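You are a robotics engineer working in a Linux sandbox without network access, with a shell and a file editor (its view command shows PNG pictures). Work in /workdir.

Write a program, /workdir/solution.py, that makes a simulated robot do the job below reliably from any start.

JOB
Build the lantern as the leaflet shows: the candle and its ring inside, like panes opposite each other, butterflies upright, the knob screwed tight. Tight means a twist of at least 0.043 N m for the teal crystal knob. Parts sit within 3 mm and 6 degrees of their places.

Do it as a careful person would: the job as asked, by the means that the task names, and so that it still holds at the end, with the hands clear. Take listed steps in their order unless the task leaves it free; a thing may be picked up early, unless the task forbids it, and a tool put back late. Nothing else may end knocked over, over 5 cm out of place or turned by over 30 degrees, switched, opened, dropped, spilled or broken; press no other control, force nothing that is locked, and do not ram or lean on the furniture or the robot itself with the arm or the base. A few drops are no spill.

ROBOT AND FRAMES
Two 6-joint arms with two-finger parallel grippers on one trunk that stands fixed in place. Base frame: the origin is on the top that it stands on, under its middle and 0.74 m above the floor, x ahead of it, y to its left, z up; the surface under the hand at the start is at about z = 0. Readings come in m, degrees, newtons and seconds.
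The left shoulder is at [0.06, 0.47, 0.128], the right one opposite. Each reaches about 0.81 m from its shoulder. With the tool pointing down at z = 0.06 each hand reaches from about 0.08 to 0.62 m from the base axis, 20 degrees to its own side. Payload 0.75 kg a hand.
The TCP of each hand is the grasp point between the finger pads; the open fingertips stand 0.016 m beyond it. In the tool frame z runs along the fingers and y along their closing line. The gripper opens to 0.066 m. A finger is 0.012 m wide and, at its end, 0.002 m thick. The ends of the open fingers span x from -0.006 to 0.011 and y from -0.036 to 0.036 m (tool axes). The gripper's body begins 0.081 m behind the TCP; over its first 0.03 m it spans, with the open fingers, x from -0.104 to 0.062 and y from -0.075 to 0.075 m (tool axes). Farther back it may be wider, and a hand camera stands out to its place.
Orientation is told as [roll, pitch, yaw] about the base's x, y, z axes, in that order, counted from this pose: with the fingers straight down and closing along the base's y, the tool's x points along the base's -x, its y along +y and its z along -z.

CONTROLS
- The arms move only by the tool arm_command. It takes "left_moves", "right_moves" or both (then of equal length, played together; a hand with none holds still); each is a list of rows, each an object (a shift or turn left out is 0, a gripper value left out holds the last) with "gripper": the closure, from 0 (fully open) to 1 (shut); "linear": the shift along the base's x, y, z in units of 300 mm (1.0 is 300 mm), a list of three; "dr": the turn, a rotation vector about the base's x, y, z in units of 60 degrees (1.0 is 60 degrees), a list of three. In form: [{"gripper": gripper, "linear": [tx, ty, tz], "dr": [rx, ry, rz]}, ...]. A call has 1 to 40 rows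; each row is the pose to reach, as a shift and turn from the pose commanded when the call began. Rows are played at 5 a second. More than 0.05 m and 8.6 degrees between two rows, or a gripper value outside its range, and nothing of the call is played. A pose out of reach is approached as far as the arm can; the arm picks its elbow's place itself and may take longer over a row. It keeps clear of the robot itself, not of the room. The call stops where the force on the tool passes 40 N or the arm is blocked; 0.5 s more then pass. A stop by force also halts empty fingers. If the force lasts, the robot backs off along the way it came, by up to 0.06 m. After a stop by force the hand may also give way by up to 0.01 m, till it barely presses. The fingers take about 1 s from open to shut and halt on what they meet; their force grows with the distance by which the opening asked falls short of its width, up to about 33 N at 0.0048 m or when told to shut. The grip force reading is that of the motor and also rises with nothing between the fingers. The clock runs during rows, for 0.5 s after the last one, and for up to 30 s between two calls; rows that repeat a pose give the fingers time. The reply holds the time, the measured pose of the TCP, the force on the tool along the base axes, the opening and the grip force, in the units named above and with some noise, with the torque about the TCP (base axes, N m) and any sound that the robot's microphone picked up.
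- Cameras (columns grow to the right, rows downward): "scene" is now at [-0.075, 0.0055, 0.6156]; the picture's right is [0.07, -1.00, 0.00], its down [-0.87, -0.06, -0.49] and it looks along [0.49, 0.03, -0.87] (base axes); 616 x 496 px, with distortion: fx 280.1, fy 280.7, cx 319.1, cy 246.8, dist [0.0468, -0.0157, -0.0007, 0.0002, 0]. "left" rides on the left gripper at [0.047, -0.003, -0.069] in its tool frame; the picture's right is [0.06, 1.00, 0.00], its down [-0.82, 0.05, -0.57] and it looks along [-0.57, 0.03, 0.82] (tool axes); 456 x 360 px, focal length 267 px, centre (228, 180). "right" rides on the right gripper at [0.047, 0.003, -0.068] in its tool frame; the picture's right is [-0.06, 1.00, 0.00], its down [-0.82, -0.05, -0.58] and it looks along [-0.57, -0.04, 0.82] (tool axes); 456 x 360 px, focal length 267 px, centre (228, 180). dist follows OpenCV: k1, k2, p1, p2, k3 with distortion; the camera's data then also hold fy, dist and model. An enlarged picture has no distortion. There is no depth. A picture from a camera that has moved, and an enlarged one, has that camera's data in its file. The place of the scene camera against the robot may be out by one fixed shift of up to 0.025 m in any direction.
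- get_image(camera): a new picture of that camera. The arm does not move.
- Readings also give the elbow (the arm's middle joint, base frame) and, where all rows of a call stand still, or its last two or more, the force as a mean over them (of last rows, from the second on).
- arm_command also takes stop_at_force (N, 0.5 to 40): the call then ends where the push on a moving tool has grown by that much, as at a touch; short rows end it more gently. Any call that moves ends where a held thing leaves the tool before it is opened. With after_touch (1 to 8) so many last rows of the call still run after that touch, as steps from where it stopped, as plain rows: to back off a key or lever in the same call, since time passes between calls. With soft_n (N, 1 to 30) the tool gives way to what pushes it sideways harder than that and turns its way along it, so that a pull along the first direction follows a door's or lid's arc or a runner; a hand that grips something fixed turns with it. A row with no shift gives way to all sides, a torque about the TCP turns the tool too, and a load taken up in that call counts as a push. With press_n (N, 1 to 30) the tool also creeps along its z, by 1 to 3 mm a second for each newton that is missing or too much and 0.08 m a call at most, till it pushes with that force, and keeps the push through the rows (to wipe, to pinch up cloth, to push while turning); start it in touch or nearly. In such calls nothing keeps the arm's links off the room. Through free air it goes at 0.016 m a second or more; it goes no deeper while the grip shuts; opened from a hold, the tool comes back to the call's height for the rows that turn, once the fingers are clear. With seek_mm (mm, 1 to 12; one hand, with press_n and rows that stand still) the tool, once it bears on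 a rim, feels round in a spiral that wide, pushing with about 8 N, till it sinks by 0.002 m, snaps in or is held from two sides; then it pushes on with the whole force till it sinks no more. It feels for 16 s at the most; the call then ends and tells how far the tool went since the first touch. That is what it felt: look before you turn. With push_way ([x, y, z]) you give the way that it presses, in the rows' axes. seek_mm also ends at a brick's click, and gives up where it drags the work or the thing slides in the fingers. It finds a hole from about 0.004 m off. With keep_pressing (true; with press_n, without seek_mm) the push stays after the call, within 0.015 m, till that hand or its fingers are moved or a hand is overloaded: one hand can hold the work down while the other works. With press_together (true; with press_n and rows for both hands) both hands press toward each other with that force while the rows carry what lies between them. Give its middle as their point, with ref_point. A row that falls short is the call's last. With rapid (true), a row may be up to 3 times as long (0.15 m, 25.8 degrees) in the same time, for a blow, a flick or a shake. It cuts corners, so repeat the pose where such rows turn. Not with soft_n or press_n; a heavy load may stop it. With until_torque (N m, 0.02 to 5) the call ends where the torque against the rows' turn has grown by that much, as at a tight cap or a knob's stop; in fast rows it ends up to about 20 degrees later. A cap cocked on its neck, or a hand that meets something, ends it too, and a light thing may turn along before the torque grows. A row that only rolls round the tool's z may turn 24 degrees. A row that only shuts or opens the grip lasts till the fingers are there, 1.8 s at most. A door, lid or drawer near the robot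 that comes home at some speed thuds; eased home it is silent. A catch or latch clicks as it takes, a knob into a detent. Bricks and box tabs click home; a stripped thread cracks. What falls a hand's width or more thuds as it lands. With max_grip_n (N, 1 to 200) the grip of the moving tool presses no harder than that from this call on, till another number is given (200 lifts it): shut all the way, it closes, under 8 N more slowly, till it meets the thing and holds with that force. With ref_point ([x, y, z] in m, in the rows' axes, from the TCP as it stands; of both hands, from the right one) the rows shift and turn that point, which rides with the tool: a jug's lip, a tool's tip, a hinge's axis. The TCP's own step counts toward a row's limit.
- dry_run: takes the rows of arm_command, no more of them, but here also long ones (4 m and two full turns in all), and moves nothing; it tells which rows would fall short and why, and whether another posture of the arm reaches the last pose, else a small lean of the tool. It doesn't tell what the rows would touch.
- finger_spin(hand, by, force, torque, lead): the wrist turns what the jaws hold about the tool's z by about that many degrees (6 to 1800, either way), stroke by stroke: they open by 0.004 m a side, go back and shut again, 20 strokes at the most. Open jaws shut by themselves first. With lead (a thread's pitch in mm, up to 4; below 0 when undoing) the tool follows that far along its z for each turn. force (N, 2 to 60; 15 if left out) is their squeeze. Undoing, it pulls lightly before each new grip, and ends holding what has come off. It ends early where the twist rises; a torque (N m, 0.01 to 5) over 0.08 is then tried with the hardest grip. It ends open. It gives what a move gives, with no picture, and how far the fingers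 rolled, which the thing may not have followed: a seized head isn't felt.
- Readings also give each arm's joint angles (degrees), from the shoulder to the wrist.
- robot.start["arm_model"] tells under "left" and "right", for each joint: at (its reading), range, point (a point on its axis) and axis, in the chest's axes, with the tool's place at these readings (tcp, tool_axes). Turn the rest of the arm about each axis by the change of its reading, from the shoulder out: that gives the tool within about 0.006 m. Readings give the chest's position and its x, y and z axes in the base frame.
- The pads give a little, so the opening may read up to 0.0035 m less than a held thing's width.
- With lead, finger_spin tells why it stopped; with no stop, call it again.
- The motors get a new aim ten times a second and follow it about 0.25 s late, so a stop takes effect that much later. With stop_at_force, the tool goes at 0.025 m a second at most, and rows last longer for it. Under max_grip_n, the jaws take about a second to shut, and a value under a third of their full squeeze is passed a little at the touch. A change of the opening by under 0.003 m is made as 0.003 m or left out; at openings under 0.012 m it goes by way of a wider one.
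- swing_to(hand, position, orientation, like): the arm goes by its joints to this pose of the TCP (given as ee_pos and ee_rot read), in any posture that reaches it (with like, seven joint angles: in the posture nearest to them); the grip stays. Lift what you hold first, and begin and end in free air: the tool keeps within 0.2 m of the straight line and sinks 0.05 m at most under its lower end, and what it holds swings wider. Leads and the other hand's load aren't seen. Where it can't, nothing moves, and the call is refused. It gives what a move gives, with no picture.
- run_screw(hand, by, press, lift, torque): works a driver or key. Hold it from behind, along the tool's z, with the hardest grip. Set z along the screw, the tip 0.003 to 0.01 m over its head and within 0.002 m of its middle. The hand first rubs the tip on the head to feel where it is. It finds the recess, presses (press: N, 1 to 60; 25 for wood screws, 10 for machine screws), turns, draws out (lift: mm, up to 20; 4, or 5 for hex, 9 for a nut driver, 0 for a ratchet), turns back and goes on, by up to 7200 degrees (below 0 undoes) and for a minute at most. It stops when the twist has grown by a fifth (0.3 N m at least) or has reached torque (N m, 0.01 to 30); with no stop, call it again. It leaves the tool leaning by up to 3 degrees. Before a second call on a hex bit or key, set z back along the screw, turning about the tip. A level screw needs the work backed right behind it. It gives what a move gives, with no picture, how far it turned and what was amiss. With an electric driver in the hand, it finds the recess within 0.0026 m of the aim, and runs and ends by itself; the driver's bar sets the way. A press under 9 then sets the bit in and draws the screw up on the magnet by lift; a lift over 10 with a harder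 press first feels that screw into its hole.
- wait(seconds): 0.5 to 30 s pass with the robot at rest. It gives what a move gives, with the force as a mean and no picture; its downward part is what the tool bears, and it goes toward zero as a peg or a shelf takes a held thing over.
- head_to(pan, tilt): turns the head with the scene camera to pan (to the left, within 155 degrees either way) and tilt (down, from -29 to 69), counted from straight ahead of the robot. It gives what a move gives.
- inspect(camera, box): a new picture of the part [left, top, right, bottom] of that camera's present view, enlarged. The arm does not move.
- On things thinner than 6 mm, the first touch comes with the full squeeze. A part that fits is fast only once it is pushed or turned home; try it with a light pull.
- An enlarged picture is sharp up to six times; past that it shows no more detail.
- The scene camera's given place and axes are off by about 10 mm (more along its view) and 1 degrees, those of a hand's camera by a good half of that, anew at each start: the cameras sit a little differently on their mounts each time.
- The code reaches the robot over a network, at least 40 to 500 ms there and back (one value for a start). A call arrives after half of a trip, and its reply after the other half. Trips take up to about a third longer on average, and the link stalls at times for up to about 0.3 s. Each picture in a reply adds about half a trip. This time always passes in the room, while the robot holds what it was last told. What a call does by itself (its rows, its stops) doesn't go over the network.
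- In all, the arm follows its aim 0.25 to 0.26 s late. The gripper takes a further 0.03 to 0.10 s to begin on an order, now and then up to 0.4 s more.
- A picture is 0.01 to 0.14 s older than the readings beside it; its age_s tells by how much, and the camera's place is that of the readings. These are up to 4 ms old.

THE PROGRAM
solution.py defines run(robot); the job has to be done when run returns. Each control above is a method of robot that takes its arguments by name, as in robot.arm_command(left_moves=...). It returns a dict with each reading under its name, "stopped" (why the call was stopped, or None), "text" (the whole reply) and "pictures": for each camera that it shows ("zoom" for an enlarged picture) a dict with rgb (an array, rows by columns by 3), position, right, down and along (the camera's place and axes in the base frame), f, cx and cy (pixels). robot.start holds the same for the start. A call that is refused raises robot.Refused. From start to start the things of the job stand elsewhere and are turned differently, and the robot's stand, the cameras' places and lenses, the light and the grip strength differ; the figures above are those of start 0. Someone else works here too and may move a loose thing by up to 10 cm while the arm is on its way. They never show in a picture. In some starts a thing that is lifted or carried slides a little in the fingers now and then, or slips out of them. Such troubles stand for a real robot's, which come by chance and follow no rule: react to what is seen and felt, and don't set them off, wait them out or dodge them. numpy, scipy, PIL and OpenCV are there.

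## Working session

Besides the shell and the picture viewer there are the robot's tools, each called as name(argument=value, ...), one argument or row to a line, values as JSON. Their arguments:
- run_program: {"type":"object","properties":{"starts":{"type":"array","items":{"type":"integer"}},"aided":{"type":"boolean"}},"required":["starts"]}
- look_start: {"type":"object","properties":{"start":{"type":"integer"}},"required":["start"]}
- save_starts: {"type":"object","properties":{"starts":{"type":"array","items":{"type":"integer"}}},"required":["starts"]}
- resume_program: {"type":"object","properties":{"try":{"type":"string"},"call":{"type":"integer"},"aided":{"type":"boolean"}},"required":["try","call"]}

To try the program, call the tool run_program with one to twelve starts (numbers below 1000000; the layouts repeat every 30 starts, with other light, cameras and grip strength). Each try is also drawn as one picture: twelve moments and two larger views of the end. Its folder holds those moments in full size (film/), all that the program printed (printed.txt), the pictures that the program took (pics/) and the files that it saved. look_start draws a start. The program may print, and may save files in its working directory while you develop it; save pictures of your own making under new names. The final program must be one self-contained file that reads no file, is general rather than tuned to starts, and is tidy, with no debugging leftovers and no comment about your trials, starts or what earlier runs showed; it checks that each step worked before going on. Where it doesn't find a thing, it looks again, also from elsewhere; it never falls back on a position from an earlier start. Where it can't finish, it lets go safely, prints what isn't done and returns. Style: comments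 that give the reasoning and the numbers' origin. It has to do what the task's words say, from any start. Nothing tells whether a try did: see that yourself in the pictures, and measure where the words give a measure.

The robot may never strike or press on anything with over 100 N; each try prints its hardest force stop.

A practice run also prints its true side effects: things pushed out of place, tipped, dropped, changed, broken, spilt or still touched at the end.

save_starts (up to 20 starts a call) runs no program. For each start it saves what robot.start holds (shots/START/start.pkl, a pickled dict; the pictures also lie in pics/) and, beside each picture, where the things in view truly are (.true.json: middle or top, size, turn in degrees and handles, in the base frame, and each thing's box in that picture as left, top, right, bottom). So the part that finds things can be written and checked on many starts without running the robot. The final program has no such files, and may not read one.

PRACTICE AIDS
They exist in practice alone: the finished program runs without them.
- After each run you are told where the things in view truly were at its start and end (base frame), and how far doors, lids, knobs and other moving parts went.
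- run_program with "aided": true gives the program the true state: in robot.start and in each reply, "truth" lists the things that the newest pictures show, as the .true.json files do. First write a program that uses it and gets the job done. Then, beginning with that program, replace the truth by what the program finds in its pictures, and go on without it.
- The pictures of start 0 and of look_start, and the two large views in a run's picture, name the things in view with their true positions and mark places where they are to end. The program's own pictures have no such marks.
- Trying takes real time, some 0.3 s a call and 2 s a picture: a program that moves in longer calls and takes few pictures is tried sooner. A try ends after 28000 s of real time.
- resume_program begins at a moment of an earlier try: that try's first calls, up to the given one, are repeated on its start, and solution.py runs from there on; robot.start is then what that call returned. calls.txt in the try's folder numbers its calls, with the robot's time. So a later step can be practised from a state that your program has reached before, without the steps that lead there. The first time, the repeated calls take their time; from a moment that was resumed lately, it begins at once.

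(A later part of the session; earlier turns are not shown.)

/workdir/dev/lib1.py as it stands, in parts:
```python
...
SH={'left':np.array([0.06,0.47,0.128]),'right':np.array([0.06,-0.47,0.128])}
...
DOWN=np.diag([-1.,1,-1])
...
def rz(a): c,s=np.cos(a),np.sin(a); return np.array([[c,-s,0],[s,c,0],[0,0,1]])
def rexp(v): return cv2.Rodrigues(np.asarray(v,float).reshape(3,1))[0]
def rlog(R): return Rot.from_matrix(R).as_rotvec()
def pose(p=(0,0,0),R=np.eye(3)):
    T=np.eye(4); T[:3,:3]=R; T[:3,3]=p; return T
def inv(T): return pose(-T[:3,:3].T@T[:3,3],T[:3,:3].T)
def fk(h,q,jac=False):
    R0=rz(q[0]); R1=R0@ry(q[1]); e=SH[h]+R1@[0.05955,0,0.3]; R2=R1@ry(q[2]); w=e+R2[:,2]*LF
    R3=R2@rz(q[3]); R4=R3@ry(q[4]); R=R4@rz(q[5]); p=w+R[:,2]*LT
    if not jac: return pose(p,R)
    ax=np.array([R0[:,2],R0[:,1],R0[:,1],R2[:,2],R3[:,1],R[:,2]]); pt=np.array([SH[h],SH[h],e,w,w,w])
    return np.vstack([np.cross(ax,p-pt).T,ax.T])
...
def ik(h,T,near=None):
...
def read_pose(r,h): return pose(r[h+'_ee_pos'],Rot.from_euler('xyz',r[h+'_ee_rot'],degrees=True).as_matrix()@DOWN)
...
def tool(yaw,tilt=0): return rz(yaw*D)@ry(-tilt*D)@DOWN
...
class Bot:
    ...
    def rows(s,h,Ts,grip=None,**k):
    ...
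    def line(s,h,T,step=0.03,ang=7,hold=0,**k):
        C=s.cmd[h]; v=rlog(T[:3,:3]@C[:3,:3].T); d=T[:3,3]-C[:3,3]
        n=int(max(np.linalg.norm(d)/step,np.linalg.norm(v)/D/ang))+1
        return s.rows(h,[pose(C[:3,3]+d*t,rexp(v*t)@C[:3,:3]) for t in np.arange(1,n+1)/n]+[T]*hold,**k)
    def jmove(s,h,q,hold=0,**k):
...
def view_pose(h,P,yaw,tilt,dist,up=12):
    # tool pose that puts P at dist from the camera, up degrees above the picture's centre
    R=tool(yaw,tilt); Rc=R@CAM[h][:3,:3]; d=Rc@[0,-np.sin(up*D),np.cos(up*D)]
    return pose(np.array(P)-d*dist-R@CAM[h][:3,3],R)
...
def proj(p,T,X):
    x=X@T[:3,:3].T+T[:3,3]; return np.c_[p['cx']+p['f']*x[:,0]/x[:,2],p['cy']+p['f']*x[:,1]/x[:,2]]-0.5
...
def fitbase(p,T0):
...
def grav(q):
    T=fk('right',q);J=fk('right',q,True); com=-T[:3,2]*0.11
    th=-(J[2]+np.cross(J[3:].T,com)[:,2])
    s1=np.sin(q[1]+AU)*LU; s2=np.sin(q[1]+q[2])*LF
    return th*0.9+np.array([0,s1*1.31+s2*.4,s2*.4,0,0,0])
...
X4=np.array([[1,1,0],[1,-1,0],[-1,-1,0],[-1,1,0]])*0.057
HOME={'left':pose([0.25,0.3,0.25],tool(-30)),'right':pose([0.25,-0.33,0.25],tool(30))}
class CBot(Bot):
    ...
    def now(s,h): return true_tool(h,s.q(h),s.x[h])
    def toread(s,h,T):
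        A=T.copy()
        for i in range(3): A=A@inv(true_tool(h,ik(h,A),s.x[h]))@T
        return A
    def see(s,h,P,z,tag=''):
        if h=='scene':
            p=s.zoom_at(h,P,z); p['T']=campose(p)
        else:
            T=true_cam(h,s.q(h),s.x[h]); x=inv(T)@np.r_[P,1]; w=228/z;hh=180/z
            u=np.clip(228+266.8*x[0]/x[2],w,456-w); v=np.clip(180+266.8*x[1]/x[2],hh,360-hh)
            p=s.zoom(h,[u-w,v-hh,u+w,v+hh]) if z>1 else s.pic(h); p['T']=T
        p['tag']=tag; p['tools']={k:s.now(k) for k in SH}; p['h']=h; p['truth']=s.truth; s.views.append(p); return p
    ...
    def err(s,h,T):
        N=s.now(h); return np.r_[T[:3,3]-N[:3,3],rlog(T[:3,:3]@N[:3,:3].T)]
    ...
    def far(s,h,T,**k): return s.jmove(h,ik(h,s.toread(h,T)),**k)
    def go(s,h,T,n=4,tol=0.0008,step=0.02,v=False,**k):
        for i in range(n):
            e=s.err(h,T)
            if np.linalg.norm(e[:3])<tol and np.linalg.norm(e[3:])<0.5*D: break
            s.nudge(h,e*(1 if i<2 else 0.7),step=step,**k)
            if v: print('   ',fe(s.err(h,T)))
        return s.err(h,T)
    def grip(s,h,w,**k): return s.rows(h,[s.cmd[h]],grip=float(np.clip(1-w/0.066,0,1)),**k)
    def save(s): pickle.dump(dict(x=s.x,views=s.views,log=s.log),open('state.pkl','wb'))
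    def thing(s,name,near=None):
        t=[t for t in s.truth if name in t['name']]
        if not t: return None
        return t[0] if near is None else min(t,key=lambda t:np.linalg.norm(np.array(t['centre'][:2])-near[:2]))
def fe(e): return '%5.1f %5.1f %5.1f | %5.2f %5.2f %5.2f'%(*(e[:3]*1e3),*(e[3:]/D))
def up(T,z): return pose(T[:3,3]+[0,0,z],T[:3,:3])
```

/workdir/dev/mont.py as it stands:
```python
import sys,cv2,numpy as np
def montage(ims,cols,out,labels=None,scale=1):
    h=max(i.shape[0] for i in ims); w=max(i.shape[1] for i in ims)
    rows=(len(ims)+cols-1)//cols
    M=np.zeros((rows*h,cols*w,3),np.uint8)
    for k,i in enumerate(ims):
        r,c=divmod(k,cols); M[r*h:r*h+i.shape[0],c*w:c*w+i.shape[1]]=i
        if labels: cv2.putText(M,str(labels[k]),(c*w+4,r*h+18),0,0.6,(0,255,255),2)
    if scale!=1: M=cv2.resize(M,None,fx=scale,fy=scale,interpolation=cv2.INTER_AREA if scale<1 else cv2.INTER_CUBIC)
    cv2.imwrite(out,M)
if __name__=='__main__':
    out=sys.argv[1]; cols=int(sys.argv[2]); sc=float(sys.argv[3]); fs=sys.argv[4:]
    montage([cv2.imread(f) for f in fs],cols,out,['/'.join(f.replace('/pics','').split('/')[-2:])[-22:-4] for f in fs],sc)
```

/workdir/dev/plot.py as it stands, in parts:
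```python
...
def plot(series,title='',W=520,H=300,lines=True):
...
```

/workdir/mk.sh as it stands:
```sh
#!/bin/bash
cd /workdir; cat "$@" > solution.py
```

```bash
cd /workdir && head -32 runs/009_start22/printed.txt; tail -1 runs/009_start22/calls.txt; cat > dev/sv.py <<'E'
import sys,pickle; sys.path.insert(0,'/workdir/dev')
from mont import *
import glob
d=glob.glob('/workdir/runs/%03d_*'%int(sys.argv[1]))[0]
V=pickle.load(open(d+'/state.pkl','rb'))['views']
idx=eval(sys.argv[2]) if len(sys.argv)>2 else range(len(V))
montage([V[i]['rgb'][...,::-1] for i in idx],4 if max(V[i]['rgb'].shape[1] for i in idx)<500 else 3,'/workdir/view/m1.png',[f"{i} {V[i]['tag']}" for i in idx])
E
python3 dev/sv.py 9
```

```text
cal left 8 0.5429666600989899 [ 0.4 -0.1  0.  -0.7  1.2 -1.9  0.   0.  -0.3  0.4  0.1  0.   0.9  0.2  1.  -0.6  0.9 -0.5  1.  -0.4 -0.4 -1.   1.2  0.1]
0.0201
cal right 10 0.7757158786418668 [-0.   0.1 -0.2 -0.  -1.1 -2.2 -0.  -0.1  0.6 -0.6  1.   0.   0.1 -0.2  2.   0.4 -0.  -1.3 -1.7 -0.4  0.8 -0.6  0.2 -0. ]
0.0201
skip roof [0.4372 0.1903 0.1902]
far   1.3  -2.1  11.0 |  1.51 -0.60 -0.06
      2.3   0.8  -2.0 | -0.09  0.10 -0.31
     -0.0   1.8  -1.6 | -0.51  0.28 -0.11
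     -0.0   1.7  -1.6 | -0.51  0.28 -0.11
     -0.7   1.6  -5.0 | -0.51  0.29  0.19
     -0.4   0.7  -3.4 | -0.43  0.00  0.19
     -0.3   0.1  -1.1 | -0.12 -0.12  0.24
descend
     -1.0  -1.4  -3.1 | -0.37  0.12 -0.06
     -0.7  -1.0  -0.9 | -0.29  0.14 -0.21
     -0.7  -0.7  -0.6 | -0.10  0.09 -0.21
      0.0   0.1   0.3 | -0.04 -0.11 -0.12
      0.0   0.6   0.2 | -0.04 -0.12 -0.12
     -0.4   0.4  -0.1 | -0.16 -0.06  0.53
      0.2   0.2   0.4 |  0.28  0.27  0.22
      1.2  -0.9   0.1 | -0.11  0.05 -0.23
far   2.2  -2.8   7.3 |  1.08 -0.50 -0.16
      1.0   1.7   1.5 |  0.12 -0.22 -0.21
     -0.3   2.4   0.8 |  0.05 -0.15 -0.11
     -0.7   1.4  -0.0 | -0.23 -0.01 -0.16
     -0.3   1.4  -0.3 | -0.12  0.23  0.37
      1.1  -0.4  -2.1 | -0.36 -0.01 -0.11
      0.7  -0.3  -2.2 | -0.43  0.05  0.08
descend
     -0.2  -0.9  -4.8 | -0.59  0.33 -0.07
     -0.1   0.1  -2.7 | -0.47  0.45 -0.08
      0.2   0.1  -2.4 | -0.56 -0.07 -0.11
123 137.3 s arm_command
```

View /workdir/view/m1.png

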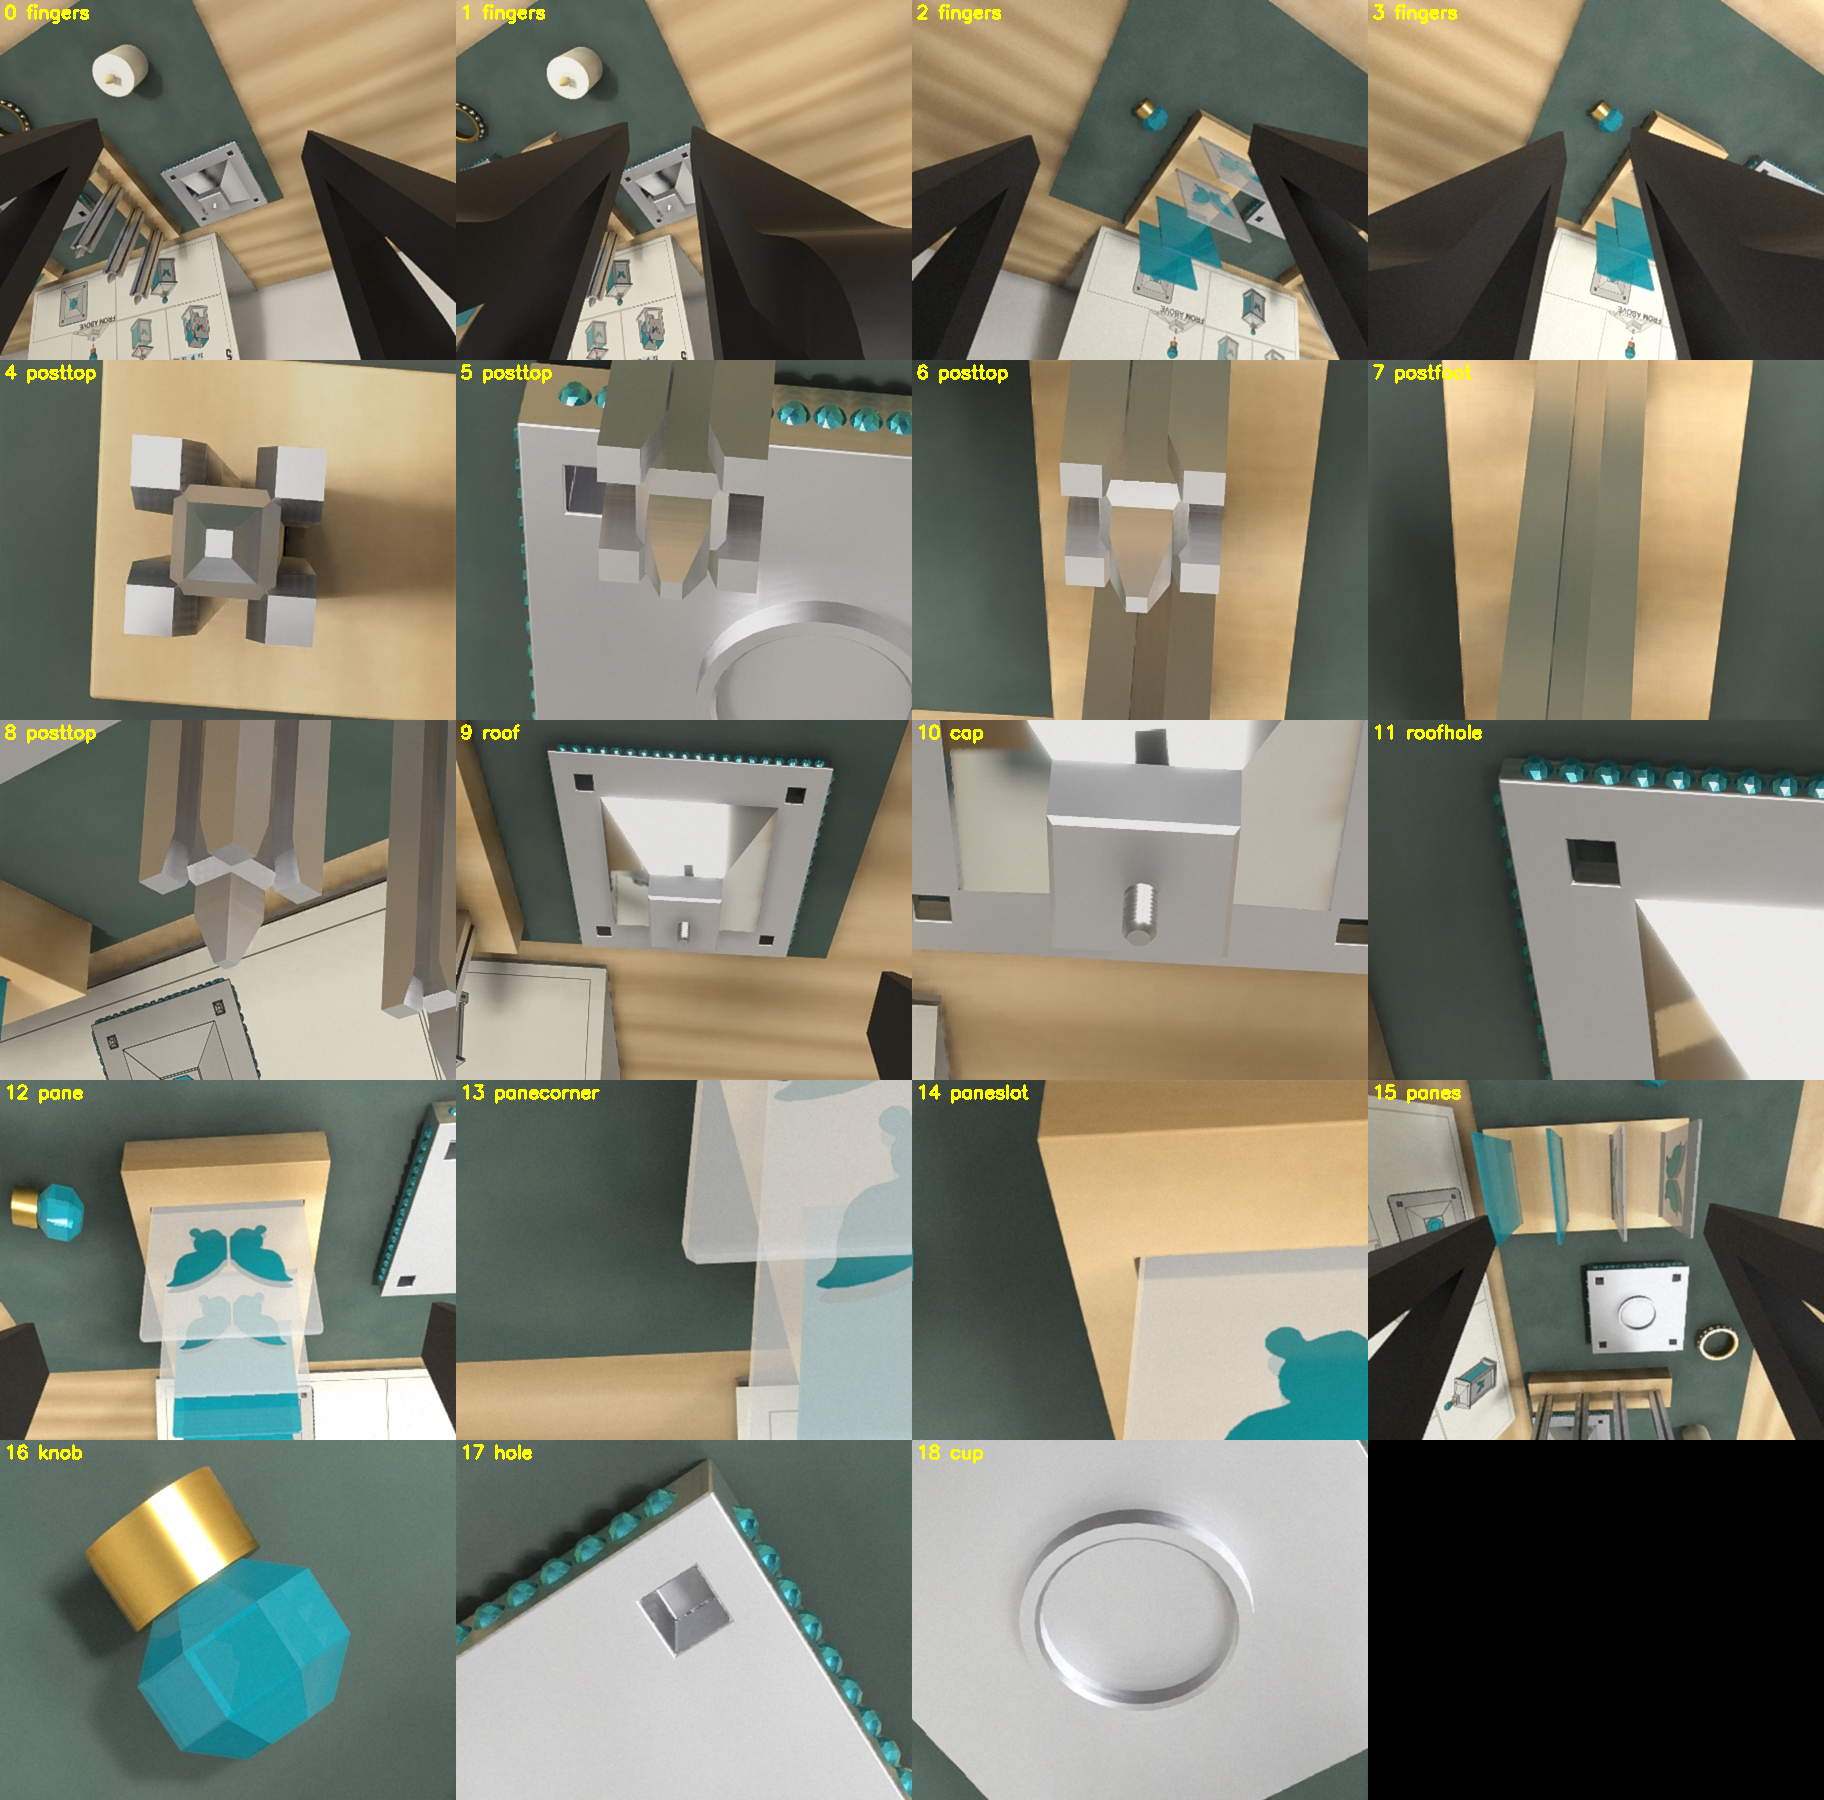

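```bash
cd /workdir && cat > dev/meas.py <<'E'
import sys,glob; sys.path.insert(0,'/workdir/dev')
from lib1 import *
from mont import montage
def load(n): return pickle.load(open(glob.glob('/workdir/runs/%03d_*'%n)[0]+'/state.pkl','rb'))
def ray(p,u,v): return p['T'][:3,3],p['T'][:3,:3]@[(u+.5-p['cx'])/p['f'],(v+.5-p['cy'])/p['f'],1]
def bp(p,u,v,ax,val):
    o,d=ray(p,u,v); return np.round((o+d*(val-o[ax])/d[ax])*1e3,1)
def rect(p,M,half,n=440,grid=0.005):
    # picture rectified on the xy plane of frame M, with grid ticks
    g=np.linspace(-half,half,n); X=np.stack(np.meshgrid(g,-g),-1).reshape(-1,2); X=np.c_[X,np.zeros(len(X))]
    u=proj(p,inv(p['T'])@M,X).reshape(n,n,2).astype(np.float32)
    im=cv2.remap(np.ascontiguousarray(p['rgb'][...,::-1]),u[...,0],u[...,1],cv2.INTER_CUBIC); o=im.copy()
    for t in np.arange(-int(half/grid),int(half/grid)+1)*grid:
        k=int(round((t+half)/2/half*(n-1))); cv2.line(o,(k,0),(k,n),(0,0,255)); cv2.line(o,(0,k),(n,k),(0,0,255))
    im=cv2.addWeighted(im,.75,o,.25,0)
    for t in np.arange(-int(half/grid),int(half/grid)+1)*grid:
        k=int(round((t+half)/2/half*(n-1))); cv2.putText(im,'%g'%round(t*1e3,1),(k-6,n-4),0,.33,(255,0,255)); cv2.putText(im,'%g'%round(-t*1e3,1),(0,k+3),0,.33,(255,0,255))
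    return im
E
cat > /tmp/a.py <<'E'
import sys; sys.path.insert(0,'dev')
from meas import *
V=load(9)['views']
def m(i,pts,ax,val,o=(0,0,0)):
    print(i,V[i]['tag'],*[bp(V[i],u-456*(i%4),v-360*(i//4),ax,val)-o for u,v in pts])
m(17,[(712,1494),(697,1564),(735,1617),(675,1657),(637,1603)],2,.028,(323,-35,0))
m(17,[(709,1460)],0,.323-.057)
m(18,[(1019,1620),(1034,1620),(1041,1620),(1240,1612),(1254,1612)],2,.034,(323,-35,0))
for z in(.136,.138): m(4,[(133,435),(327,449),(314,647),(124,632)],2,z)
m(6,[(1059,463),(1226,472),(1061,494),(1064,585),(1219,593),(1126,611),(1147,612)],2,.137)
m(6,[(1136,604),(1111,506),(1111,548),(1172,552)],0,.301)
m(6,[(1111,506),(1111,548),(1172,552)],0,.298)
m(6,[(1059,463),(1123,438),(1169,440)],0,.293)
for z in (.014,.016): m(9,[(548,751),(833,769),(804,958),(583,945),(583,782),(795,796),(766,940),(603,931),(601,797),(777,808)],2,z,(420,203,0))
m(11,[(1567,839),(1616,841),(1620,887),(1573,884),(1499,782)],2,.015,(420,203,0))
m(11,[(1499,782),(1503,759)],0,.363)
for z in (.046,.048): m(10,[(1052,825),(1235,834),(1053,947),(1224,956),(1142,893)],2,z,(420,203,0))
m(10,[(1139,938),(1123,920),(1157,920)],0,.42,(420,203,0))
m(10,[(1051,760),(1243,770),(1047,815),(1240,826)],0,.403,(420,203,0))
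m(16,[(85,1548),(207,1467),(260,1546),(136,1632),(234,1557),(308,1568),(350,1635),(335,1698),(245,1759),(182,1750),(138,1686),(153,1622)],2,.0215,(306,-286,0))
E
python3 /tmp/a.py
cat > exp/e5.py <<'E'
def run(robot):
    b=CBot(robot); b.x=pickle.load(open('/workdir/runs/009_start22/state.pkl','rb'))['x']
    h='right'; o='left'
    B=np.array([0.323,-0.035,0.028])
    b.far(o,view_pose(o,B,-90,10,0.33,18))
    T=pose(B+[0,0,0.0175],tool(30,0))
    b.far(h,up(T,0.15)); b.go(h,up(T,0.02)); print(fe(b.go(h,up(T,0.008))));print(fe(b.go(h,T,v=True)))
    b.see(h,B,1,'cup'); b.see('scene',B,4)
    r=b.grip(h,0); print(r['text']); print(fe(b.err(h,T)))
    b.see(h,B,1,'cup')
    b.go(h,up(T,0.012),v=True); b.see('scene',B,4); print(b.thing('base'))
    T2=pose([0.30,-0.05,T[2,3]],tool(45,0))
    b.go(h,up(T2,0.012),v=True); b.go(h,T2,v=True); b.see('scene',B,4); print(b.thing('base'))
    b.grip(h,0.066); b.go(h,up(T2,0.15),n=1); b.see('scene',B,4); print(b.thing('base'))
    b.far(h,HOME[h]); b.far(o,HOME[o])
    b.save()
E
./mk.sh dev/lib1.py exp/e5.py
```

```text
17 hole [-56.6 -56.4  28. ] [-49.3 -49.   28. ] [-49.8 -39.1  28. ] [-38.7 -38.7  28. ] [-38.6 -48.9  28. ]
17 hole [266.  -92.4  13.5]
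18 cup [ 19.  -15.1  34. ] [ 16.4 -13.4  34. ] [ 15.2 -12.6  34. ] [-19.4   7.6  34. ] [-21.8   9.1  34. ]
4 posttop [292.6  97.7 136. ] [308.7  97.8 136. ] [308.8  81.7 136. ] [292.6  81.7 136. ]
4 posttop [292.8  97.6 138. ] [308.6  97.7 138. ] [308.8  81.8 138. ] [292.8  81.9 138. ]
6 posttop [292.9  82.2 137. ] [292.7  98.3 137. ] [296.7  82.2 137. ] [308.8  82.1 137. ] [308.6  98.3 137. ] [312.1  88.6 137. ] [312.   90.8 137. ]
6 posttop [301.   90.2 146.8] [301.   86.9 133.5] [301.   87.3 139.4] [301.   93.4 139.4]
6 posttop [298.   87.1 136.8] [298.   87.5 142.6] [298.   93.4 142.6]
6 posttop [293.   82.2 136.9] [293.   88.1 132.8] [293.   92.6 132.7]
9 roof [-58.2 -55.8  14. ] [-58.7  57.3  14. ] [53.6 68.2 14. ] [ 53.7 -55.   14. ] [-45.7 -43.5  14. ] [-45.7  44.5  14. ] [41.1 45.  14. ] [ 41.6 -42.9  14. ] [-39.3 -36.7  14. ] [-39.6  37.9  14. ]
9 roof [-59.5 -55.3  16. ] [-60.   56.8  16. ] [51.4 67.6 16. ] [ 51.4 -54.5  16. ] [-47.1 -43.1  16. ] [-47.2  44.1  16. ] [38.9 44.6 16. ] [ 39.4 -42.5  16. ] [-40.8 -36.4  16. ] [-41.   37.6  16. ]
11 roofhole [-49.6 -47.3  15. ] [-49.8 -39.7  15. ] [-41.9 -39.9  15. ] [-41.9 -47.4  15. ] [-58.2 -56.4  15. ]
11 roofhole [363.  146.1  13.1] [363.  145.8   7.3]
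10 cap [-14.2 -15.   46. ] [-14.6  15.4  46. ] [ 15.6 -15.5  46. ] [15.3 15.8 46. ] [ 0.4  0.4 46. ]
10 cap [-16.1 -14.8  48. ] [-16.6  15.3  48. ] [ 13.4 -15.3  48. ] [13.1 15.6 48. ] [-1.7  0.4 48. ]
10 cap [ 0.   0.3 56.7] [ 0.  -2.6 52.9] [ 0.   3.2 52.4]
10 cap [-17. -16.  34.] [-17.   16.4  33.5] [-17.  -15.7  46.7] [-17.   16.1  46.5]
16 knob [  4.3 -20.7  21.5] [-13.8 -14.   21.5] [-10.2  -2.4  21.5] [ 8.8 -8.8 21.5] [-7.  -4.3 21.5] [-11.9   4.4  21.5] [-8.6 14.2 21.5] [-0.9 17.8 21.5] [13.1 13.2 21.5] [17.5  5.6 21.5] [14.3 -4.3 21.5] [ 6.4 -7.7 21.5]
```

resume_program(
  try="009_start22",
  call=123,
  aided=true,
)

```text
start 22: the program ran to its end; ended at 175 s after 38 calls; force stops 0; side effects: none; picture: runs/010_start22/film.png
truly, at the start (base frame, m): lantern base middle [0.323, -0.035, 0.021], turned -90.0 degrees; cream votive candle middle [0.231, 0.196, 0.045], turned -7.0 degrees; gold candle ring middle [0.217, 0.022, 0.014], turned 137.0 degrees; lantern post middle [0.301, 0.09, 0.082], turned -90.0 degrees; butterfly pane middle [0.299, -0.19, 0.066], turned -90.0 degrees; lantern post middle [0.349, 0.09, 0.082], turned -90.0 degrees; teal pane middle [0.395, -0.19, 0.066], turned -90.0 degrees; lantern post middle [0.397, 0.09, 0.082], turned -90.0 degrees; butterfly pane middle [0.347, -0.19, 0.066], turned -90.0 degrees; lantern post middle [0.445, 0.09, 0.082], turned -90.0 degrees; teal pane middle [0.443, -0.19, 0.066], turned -90.0 degrees; lantern roof middle [0.42, 0.203, 0.033], turned -90.0 degrees; teal crystal knob middle [0.306, -0.286, 0.022], turned -107.0 degrees; post rack middle [0.373, 0.09, 0.019], turned -90.0 degrees; green project board middle [0.323, -0.035, 0.004], turned -90.0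 degrees; pane rack middle [0.373, -0.19, 0.02], turned -90.0 degrees
truly, at the end (base frame, m): lantern base middle [0.299, -0.052, 0.021], turned -75.0 degrees; cream votive candle middle [0.231, 0.196, 0.045], turned -7.0 degrees; gold candle ring middle [0.217, 0.022, 0.014], turned 137.0 degrees; lantern post middle [0.301, 0.09, 0.082], turned -90.0 degrees; butterfly pane middle [0.299, -0.19, 0.066], turned -90.0 degrees; lantern post middle [0.349, 0.09, 0.082], turned -90.0 degrees; teal pane middle [0.395, -0.19, 0.066], turned -90.0 degrees; lantern post middle [0.397, 0.09, 0.082], turned -90.0 degrees; butterfly pane middle [0.347, -0.19, 0.066], turned -90.0 degrees; lantern post middle [0.445, 0.09, 0.082], turned -90.0 degrees; teal pane middle [0.443, -0.19, 0.066], turned -90.0 degrees; lantern roof middle [0.42, 0.203, 0.033], turned -90.0 degrees; teal crystal knob middle [0.306, -0.286, 0.022], turned -108.0 degrees; pane rack middle [0.373, -0.19, 0.02], turned -90.0 degrees; post rack middle [0.373, 0.09, 0.019], turned -90.0 degrees; green project board middle [0.323, -0.035, 0.004], turned -90.0 degrees
  0.3   1.1   2.0 |  0.28 -0.08 -0.11
      0.4   1.3  -0.3 |  0.59 -0.25 -0.11
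     -1.3  -1.8   0.1 | -0.31  0.19  0.00
     -1.5  -2.1   0.0 | -0.36  0.27  0.40
     -1.6  -2.1   0.1 | -0.36  0.27  0.40
 -1.6  -2.1   0.1 | -0.36  0.27  0.40
time_s: 155.6
left_ee_pos: [0.3171, 0.0509, 0.2681]
left_ee_rot: [2.3, -11.2, -93.4]
left_contact_force: [-12.1, 16.7, -12.0]
left_mean force: [-10.83, 17.45, -11.77]
left_moment: [-0.34, -0.14, 0.03]
left_opening: 0.0657
left_finger_force: 0.1
left_joint angles: [56.5, 21.7, 0.0, 52.9, 4.8, 95.0, -35.8]
left_elbow: [0.152, 0.3311, 0.3851]
right_ee_pos: [0.3258, -0.0371, 0.045]
right_ee_rot: [-0.6, 0.9, 26.5]
right_contact_force: [9.8, 16.2, 8.1]
right_mean force: [9.63, 14.58, 8.42]
right_moment: [-0.43, 0.08, -0.06]
right_opening: 0.0472
right_finger_force: 33.0
right_joint angles: [58.5, 36.3, 0.0, 71.1, -0.1, 73.7, 31.9]
right_elbow: [0.178, -0.2779, 0.3339]
right joints allow a turn about the tool's z of: [140.0, -200.0]
chest position: [0.0, 0.0001, 0.1282]
chest axes: [[1.0, 0.0, 0.0001], [0.0, 1.0, 0.0], [-0.0001, 0.0, 1.0]]
 -1.1  -1.1  -0.2 | -0.27  0.31  0.30
      1.2   2.2  12.0 |  0.58 -0.48  0.29
      2.7   4.5   8.1 |  1.62 -0.95 -0.43
      0.7   0.3   4.0 |  0.82 -0.47 -0.41
      0.6  -0.1   4.0 |  0.77 -0.39 -0.01
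{'name': 'lantern base', 'centre': [0.321, -0.036, 0.029], 'size': [0.114, 0.114, 0.026], 'yaw': -90.0, 'tilt': 0, 'foot_top_z': [0.015, 0.042]}
     -1.8  -1.6   2.3 | -0.31 -0.51  0.52
      0.3   0.1  -0.9 | -0.27 -0.08 -0.29
      1.4   0.7  -0.5 | -0.12  0.05 -0.50
      1.8   0.6  -1.3 |  0.01  0.04 -0.20
     -2.2  -2.5 -13.0 | -1.22  0.67  0.01
     -1.8  -0.6  -8.9 | -1.01  0.73 -0.10
     -0.2   0.8  -2.3 | -0.61  0.29  0.20
      0.2   0.8  -0.3 |  0.02  0.32  0.09
{'name': 'lantern base', 'centre': [0.299, -0.052, 0.021], 'size': [0.114, 0.114, 0.026], 'yaw': -75.0, 'tilt': 0, 'foot_top_z': [0.008, 0.034]}
{'name': 'lantern base', 'centre': [0.299, -0.052, 0.021], 'size': [0.114, 0.114, 0.026], 'yaw': -75.0, 'tilt': 0, 'foot_top_z': [0.008, 0.034]}
```

```bash
cd /workdir && cat > exp/e6.py <<'E'
def run(robot):
    b=Bot(robot); h='right'
    b.cmd[h][:3,:3]=DOWN
    b.line('left',pose([0.25,0.3,0.25],DOWN))
    T=pose([0.26,-0.07,0.24],tool(45,25)); q=ik(h,T); b.jmove(h,q)
    rng=np.random.default_rng(0)
    for hold,n,size in ((0,1,0.4),(3,1,0.4),(0,4,0.4),(0,1,1.0),(0,1,0.15)):
        for sg in (1,-1):
            q=q+sg*np.array([1,3,1.5,1,-1.5,1])*D; b.jmove(h,q)
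            for i in range(14 if size<1 else 5):
                d=sg*size*D*np.array([1,0.5,0.5,1,-1,1])*rng.uniform(0.5,1.5,6)
                b.rows(h,[fk(h,q+d*(k+1)/n) for k in range(n)]+[fk(h,q+d)]*hold); q=q+d
    pickle.dump(b.log,open('log.pkl','wb'))
E
./mk.sh dev/lib1.py exp/e6.py
cat > /tmp/a.py <<'E'
import sys; sys.path.insert(0,'dev')
from lib0 import *; from plot import *; from mont import *
import glob
L=pickle.load(open(glob.glob('runs/%03d_*'%int(sys.argv[1]))[0]+'/log.pkl','rb'))[1:]; h='right'
c=np.array([ik(h,a[h]) for a,r in L])/D; m=np.array([ik(h,read_pose(r,h)) for a,r in L])/D
n=np.arange(len(L));ims=[]
for j in range(6):
    ims.append(plot([(n,m[:,j]-c[:,j])],f'read-cmd {j}',W=800,H=220))
for j in range(3):
    ims.append(plot([(n,[(r[h+'_ee_pos'][j]-a[h][j,3])*1e3 for a,r in L])],f'xyz {j}',W=800,H=220))
montage(ims,2,'view/m1.png')
E
```

```text
(no output)
```

run_program(
  starts=[22],
  aided=true,
)

```text
start 22: the program ran to its end; ended at 147 s after 134 calls; force stops 0; side effects: none; picture: runs/011_start22/film.png
truly, at the start (base frame, m): lantern base middle [0.323, -0.035, 0.021], turned -90.0 degrees; cream votive candle middle [0.231, 0.196, 0.045], turned -7.0 degrees; gold candle ring middle [0.217, 0.022, 0.014], turned 137.0 degrees; lantern post middle [0.301, 0.09, 0.082], turned -90.0 degrees; butterfly pane middle [0.299, -0.19, 0.066], turned -90.0 degrees; lantern post middle [0.349, 0.09, 0.082], turned -90.0 degrees; teal pane middle [0.395, -0.19, 0.066], turned -90.0 degrees; lantern post middle [0.397, 0.09, 0.082], turned -90.0 degrees; butterfly pane middle [0.347, -0.19, 0.066], turned -90.0 degrees; lantern post middle [0.445, 0.09, 0.082], turned -90.0 degrees; teal pane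 middle [0.443, -0.19, 0.066], turned -90.0 degrees; lantern roof middle [0.42, 0.203, 0.033], turned -90.0 degrees; teal crystal knob middle [0.306, -0.286, 0.022], turned -107.0 degrees; post rack middle [0.373, 0.09, 0.019], turned -90.0 degrees; green project board middle [0.323, -0.035, 0.004], turned -90.0 degrees; pane rack middle [0.373, -0.19, 0.02], turned -90.0 degrees
truly, at the end (base frame, m): lantern base middle [0.323, -0.035, 0.021], turned -90.0 degrees; cream votive candle middle [0.231, 0.196, 0.045], turned -7.0 degrees; gold candle ring middle [0.217, 0.022, 0.014], turned 137.0 degrees; lantern post middle [0.301, 0.09, 0.082], turned -90.0 degrees; butterfly pane middle [0.299, -0.19, 0.066], turned -90.0 degrees; lantern post middle [0.349, 0.09, 0.082], turned -90.0 degrees; teal pane middle [0.395, -0.19, 0.066], turned -90.0 degrees; lantern post middle [0.397, 0.09, 0.082], turned -90.0 degrees; butterfly pane middle [0.347, -0.19, 0.066], turned -90.0 degrees; lantern post middle [0.445, 0.09, 0.082], turned -90.0 degrees; teal pane middle [0.443, -0.19, 0.066], turned -90.0 degrees; lantern roof middle [0.42, 0.203, 0.033], turned -90.0 degrees; teal crystal knob middle [0.306, -0.286, 0.022], turned -107.0 degrees; green project board middle [0.323, -0.035, 0.004], turned -90.0 degrees; pane rack middle [0.373, -0.19, 0.02], turned -90.0 degrees; post rack middle [0.373, 0.09, 0.019], turned -90.0 degrees
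```

```bash
cd /workdir && python3 /tmp/a.py 11
```

```text
(no output)
```

View /workdir/view/m1.png

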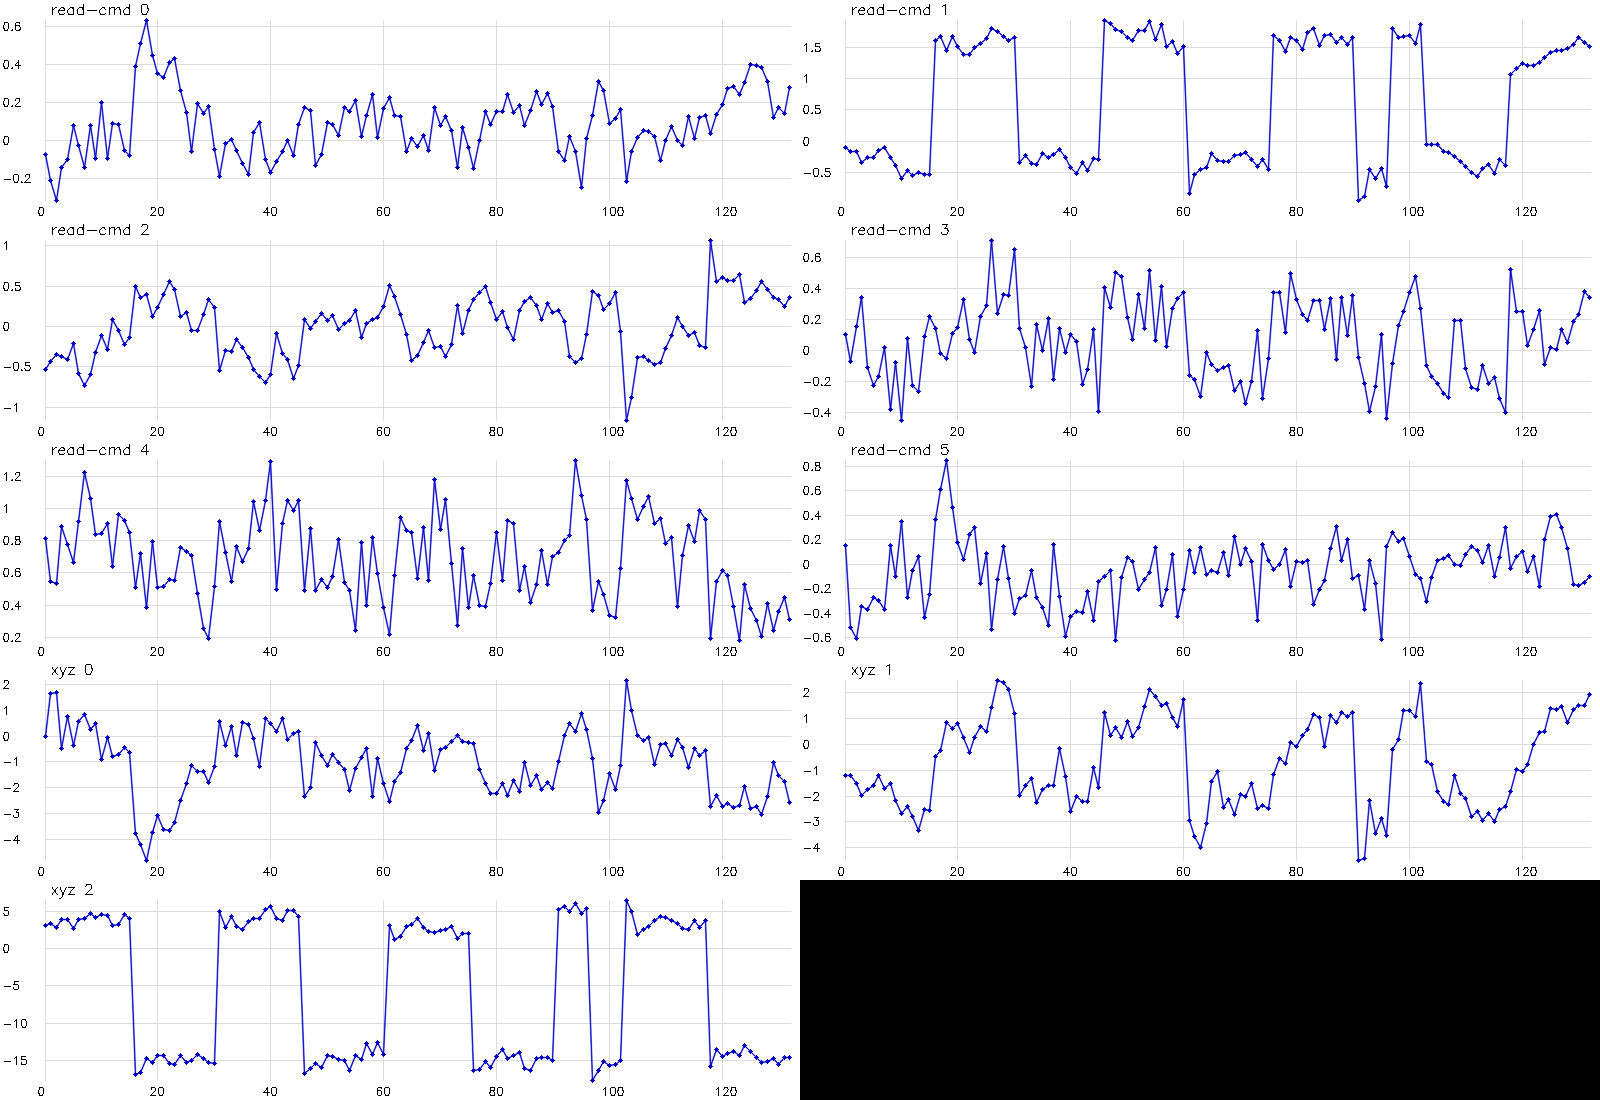

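```bash
cd /workdir && cat > dev/ctl0.py <<'E'
class FBot(CBot):
    def __init__(s,robot,prev=None):
        super().__init__(robot)
        s.bias={h:np.zeros(6) for h in SH}; s.w={h:1.0 for h in SH}
        if prev:
            import glob
            st=pickle.load(open(glob.glob('/workdir/runs/%03d_*'%prev)[0]+'/state.pkl','rb')); s.x=st['x']
            if 'bias' in st: s.bias=st['bias']; s.cmd=st['cmd']; s.w=st['w']
    def save(s): pickle.dump(dict(x=s.x,views=s.views,log=s.log,bias=s.bias,cmd=s.cmd,w=s.w),open('state.pkl','wb'))
    def lag(s,h,q,d):
        l=-d*np.array([.1,0,.3,.15,.15,.1])*D
        l[1]=(1-d[1])/2*s.w[h]*(0.9+2.2*abs(grav(q)[1]))*D
        return l+s.bias[h]
    def path(s,h,Q,learn=True,extra=None,**k):
        q0=s.q(h); prev=q0; Ts=[]
        for q in Q:
            d=np.clip((q-prev)/(0.08*D),-1,1); prev=q
            Ts.append(fk(h,q-s.lag(h,q,d)+(0 if extra is None else extra)))
        out=[]; C=s.cmd[h]
        for T in Ts:
            v=rlog(T[:3,:3]@C[:3,:3].T); dd=T[:3,3]-C[:3,3]; n=int(max(np.linalg.norm(dd)/0.048,np.linalg.norm(v)/D/8.4))+1
            out+=[pose(C[:3,3]+dd*t,rexp(v*t)@C[:3,:3]) for t in np.arange(1,n+1)/n]; C=T
        r=s.rows(h,out,**k)
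        if learn:
            e=s.q(h)-Q[-1]; g=np.where(np.abs(e)>0.5*D,0.8,0.4)
            if d[1]<-0.5: s.w[h]=np.clip(s.w[h]+g[1]*e[1]/(2.2*D),0.5,1.8); e[1]*=0
            s.bias[h]+=g*e
        return r
    def lin(s,h,T,step=0.02,**k):
        C=s.now(h); v=rlog(T[:3,:3]@C[:3,:3].T); d=T[:3,3]-C[:3,3]; n=int(max(np.linalg.norm(d)/step,np.linalg.norm(v)/D/7))+1
        return s.path(h,[ik(h,s.toread(h,pose(C[:3,3]+d*t,rexp(v*t)@C[:3,:3]))) for t in np.arange(1,n+1)/n],**k)
    def go(s,h,T,n=4,tol=0.0008,v=False,**k):
        for i in range(n):
            e=s.err(h,T)
            if np.linalg.norm(e[:3]*[1,1,.5])<tol and np.linalg.norm(e[3:])<0.5*D: break
            s.lin(h,T,**k)
            if v: print('   ',fe(s.err(h,T)),np.round(s.bias[h]/D,2),round(s.w[h],2))
        return s.err(h,T)
    def base(s,h,B,z=1.6):
        p=s.see(h,B[:3,3],z,'base'); M,e,g=fitbase(p,inv(p['T'])@B); u=proj(p,M,X4)
        o=least_squares(lambda x:(proj(p,inv(p['T'])@B@pose([x[0],x[1],0],rz(x[2])),X4)-u).ravel(),np.zeros(3)); x=o.x
        B=B@pose([x[0],x[1],0],rz(x[2])); print('base',h,B[:3,3],np.arctan2(B[1,0],B[0,0])/D,e,g,o.fun.std()); return B
    def st(s,h,T,tag=''):
        r=s.last; snd=[l for l in r['text'].split('\n') if not l.startswith(('left','right','time','chest'))]
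        print('  ',tag,fe(s.err(h,T)),'lag',np.round((s.q(h)-ik(h,s.cmd[h])-s.bias[h])/D,2),r[h+'_contact_force'],r[h+'_opening'],snd)
E
cat dev/lib1.py dev/ctl0.py > dev/lib2.py
cat > exp/e7.py <<'E'
def run(robot):
    b=FBot(robot,9); h='left'; o='right'
    B=pose([0.299,-0.052,0.028],rz(15*D))
    b.far(o,view_pose(o,B[:3,3],60,0,0.3,18)); B=b.base(o,B)
    b.far(o,HOME[o])
    b.far(h,view_pose(h,B[:3,3],-70,0,0.3,18)); B=b.base(h,B)
    G=pose([0.301,0.09,0.115],tool(0,20))
    b.far(h,up(G,0.1)); b.grip(h,0.04); b.go(h,up(G,0.05),v=True); b.go(h,G,v=True)
    b.see(h,G[:3,3],1,'pre'); b.grip(h,0); b.st(h,G,'grip'); Hd=inv(b.now(h))@pose([0.301,0.09,0.017])
    b.lin(h,up(G,0.025),step=0.005,learn=False); b.st(h,up(G,0.025),'lift')
    b.go(h,up(G,0.05),v=True)
    b.see(h,G[:3,3],1,'held'); b.see('scene',[0.301,0.09,0.075],6,'tenon');  print(b.thing('lantern post',G[:3,3]))
    S=B@pose([-0.044,0.044,0],rz(-90*D)); T=S@inv(Hd)
    b.go(h,up(T,0.04),v=True)
    V=view_pose(o,S[:3,3]+[0,0,0.04],90,35,0.25,10); print(V[:3,3],ik(o,V)/D)
    V=view_pose(o,S[:3,3]+[0,0,0.04],60,35,0.25,15); b.far(o,up(V,0.06)); b.far(o,V)
    b.see(o,S[:3,3]+[0,0,0.05],6,'tenon'); b.see(o,S[:3,3]+[0,0,0.08],1.5,'post');  print(b.thing('lantern post',S[:3,3]),S[:3,3])
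    b.go(h,up(T,0.008),v=True); b.go(h,up(T,0.003),v=True,tol=0.0005,n=6)
    b.see(o,S[:3,3],6,'hover');b.see('scene',S[:3,3],6,'hover'); b.see(h,G[:3,3],1,'hover')
    for z in (0,-3,-6,-9,-12,-15):
        b.lin(h,up(T,z*1e-3),learn=False); b.st(h,T,z)
    b.see(o,S[:3,3],6,'in'); print(b.thing('lantern post',S[:3,3]))
    for a in (0.5,1,1.5,2,3,4,5):
        b.lin(h,up(T,-0.015),learn=False,extra=np.array([0,a,a*.2,0,0,0])*D); b.st(h,T,a)
    b.see(o,S[:3,3],6,'pressed'); print(b.thing('lantern post',S[:3,3]))
    b.lin(h,b.now(h),learn=False); b.st(h,T)
    b.grip(h,0.04); b.st(h,T); b.lin(h,up(T,0.08)); b.see(o,S[:3,3],6,'free'); print(b.thing('lantern post',S[:3,3]))
    b.save()
E
./mk.sh dev/lib2.py exp/e7.py; tail -1 runs/010_start22/calls.txt
```

```text
161 174.6 s arm_command
```

resume_program(
  try="010_start22",
  call=161,
  aided=true,
)

```text
start 22: the program crashed; ended at 180 s after 3 calls; force stops 0; side effects: none; picture: runs/012_start22/film.png
truly, at the start (base frame, m): lantern base middle [0.323, -0.035, 0.021], turned -90.0 degrees; cream votive candle middle [0.231, 0.196, 0.045], turned -7.0 degrees; gold candle ring middle [0.217, 0.022, 0.014], turned 137.0 degrees; lantern post middle [0.301, 0.09, 0.082], turned -90.0 degrees; butterfly pane middle [0.299, -0.19, 0.066], turned -90.0 degrees; lantern post middle [0.349, 0.09, 0.082], turned -90.0 degrees; teal pane middle [0.395, -0.19, 0.066], turned -90.0 degrees; lantern post middle [0.397, 0.09, 0.082], turned -90.0 degrees; butterfly pane middle [0.347, -0.19, 0.066], turned -90.0 degrees; lantern post middle [0.445, 0.09, 0.082], turned -90.0 degrees; teal pane middle [0.443, -0.19, 0.066], turned -90.0 degrees; lantern roof middle [0.42, 0.203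, 0.033], turned -90.0 degrees; teal crystal knob middle [0.306, -0.286, 0.022], turned -107.0 degrees; post rack middle [0.373, 0.09, 0.019], turned -90.0 degrees; green project board middle [0.323, -0.035, 0.004], turned -90.0 degrees; pane rack middle [0.373, -0.19, 0.02], turned -90.0 degrees
truly, at the end (base frame, m): lantern base middle [0.299, -0.052, 0.021], turned -75.0 degrees; cream votive candle middle [0.231, 0.196, 0.045], turned -7.0 degrees; gold candle ring middle [0.217, 0.022, 0.014], turned 137.0 degrees; lantern post middle [0.301, 0.09, 0.082], turned -90.0 degrees; butterfly pane middle [0.299, -0.19, 0.066], turned -90.0 degrees; lantern post middle [0.349, 0.09, 0.082], turned -90.0 degrees; teal pane middle [0.395, -0.19, 0.066], turned -90.0 degrees; lantern post middle [0.397, 0.09, 0.082], turned -90.0 degrees; butterfly pane middle [0.347, -0.19, 0.066], turned -90.0 degrees; lantern post middle [0.445, 0.09, 0.082], turned -90.0 degrees; teal pane middle [0.443, -0.19, 0.066], turned -90.0 degrees; lantern roof middle [0.42, 0.203, 0.033], turned -90.0 degrees; teal crystal knob middle [0.306, -0.286, 0.022], turned -108.0 degrees; pane rack middle [0.373, -0.19, 0.02], turned -90.0 degrees; post rack middle [0.373, 0.09, 0.019], turned -90.0 degrees; green project board middle [0.323, -0.035, 0.004], turned -90.0 degrees
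base right [ 0.2991 -0.0525  0.028 ] 15.126363194784565 0.09562418326596056 1.0 0.16558238652074317
Traceback (most recent call last):
  File "solution.py", line 242, in run
    b.far(h,view_pose(h,B[:3,3],-70,0,0.3,18)); B=b.base(h,B)
    ~~~~~^^^^^^^^^^^^^^^^^^^^^^^^^^^^^^^^^^^^^
  File "solution.py", line 176, in far
    def far(s,h,T,**k): return s.jmove(h,ik(h,s.toread(h,T)),**k)
                                              ~~~~~~~~^^^^^
  File "solution.py", line 150, in toread
    for i in range(3): A=A@inv(true_tool(h,ik(h,A),s.x[h]))@T
                               ~~~~~~~~~^^^^^^^^^^^^^^^^^^
  File "solution.py", line 139, in true_tool
    return pose(SH[h]+x[18:21],rexp(x[21:24]))@pose(-SH[h])@fk(h,q+x[:6]+x[6:12]*grav(q))
                                                                 ~^~~~~~
TypeError: unsupported operand type(s) for +: 'NoneType' and 'float'
```

```bash
cd /workdir && head -n -16 runs/012*/printed.txt; python3 dev/sv.py 12 "range(2,13)"
```

```text
base right [ 0.2991 -0.0525  0.028 ] 15.126363194784565 0.09562418326596056 1.0 0.16558238652074317
Traceback (most recent call last):
  File "/workdir/dev/sv.py", line 5, in <module>
    V=pickle.load(open(d+'/state.pkl','rb'))['views']
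                  ~~~~^^^^^^^^^^^^^^^^^^^^^
FileNotFoundError: [Errno 2] No such file or directory: '/workdir/runs/012_start22/state.pkl'
```

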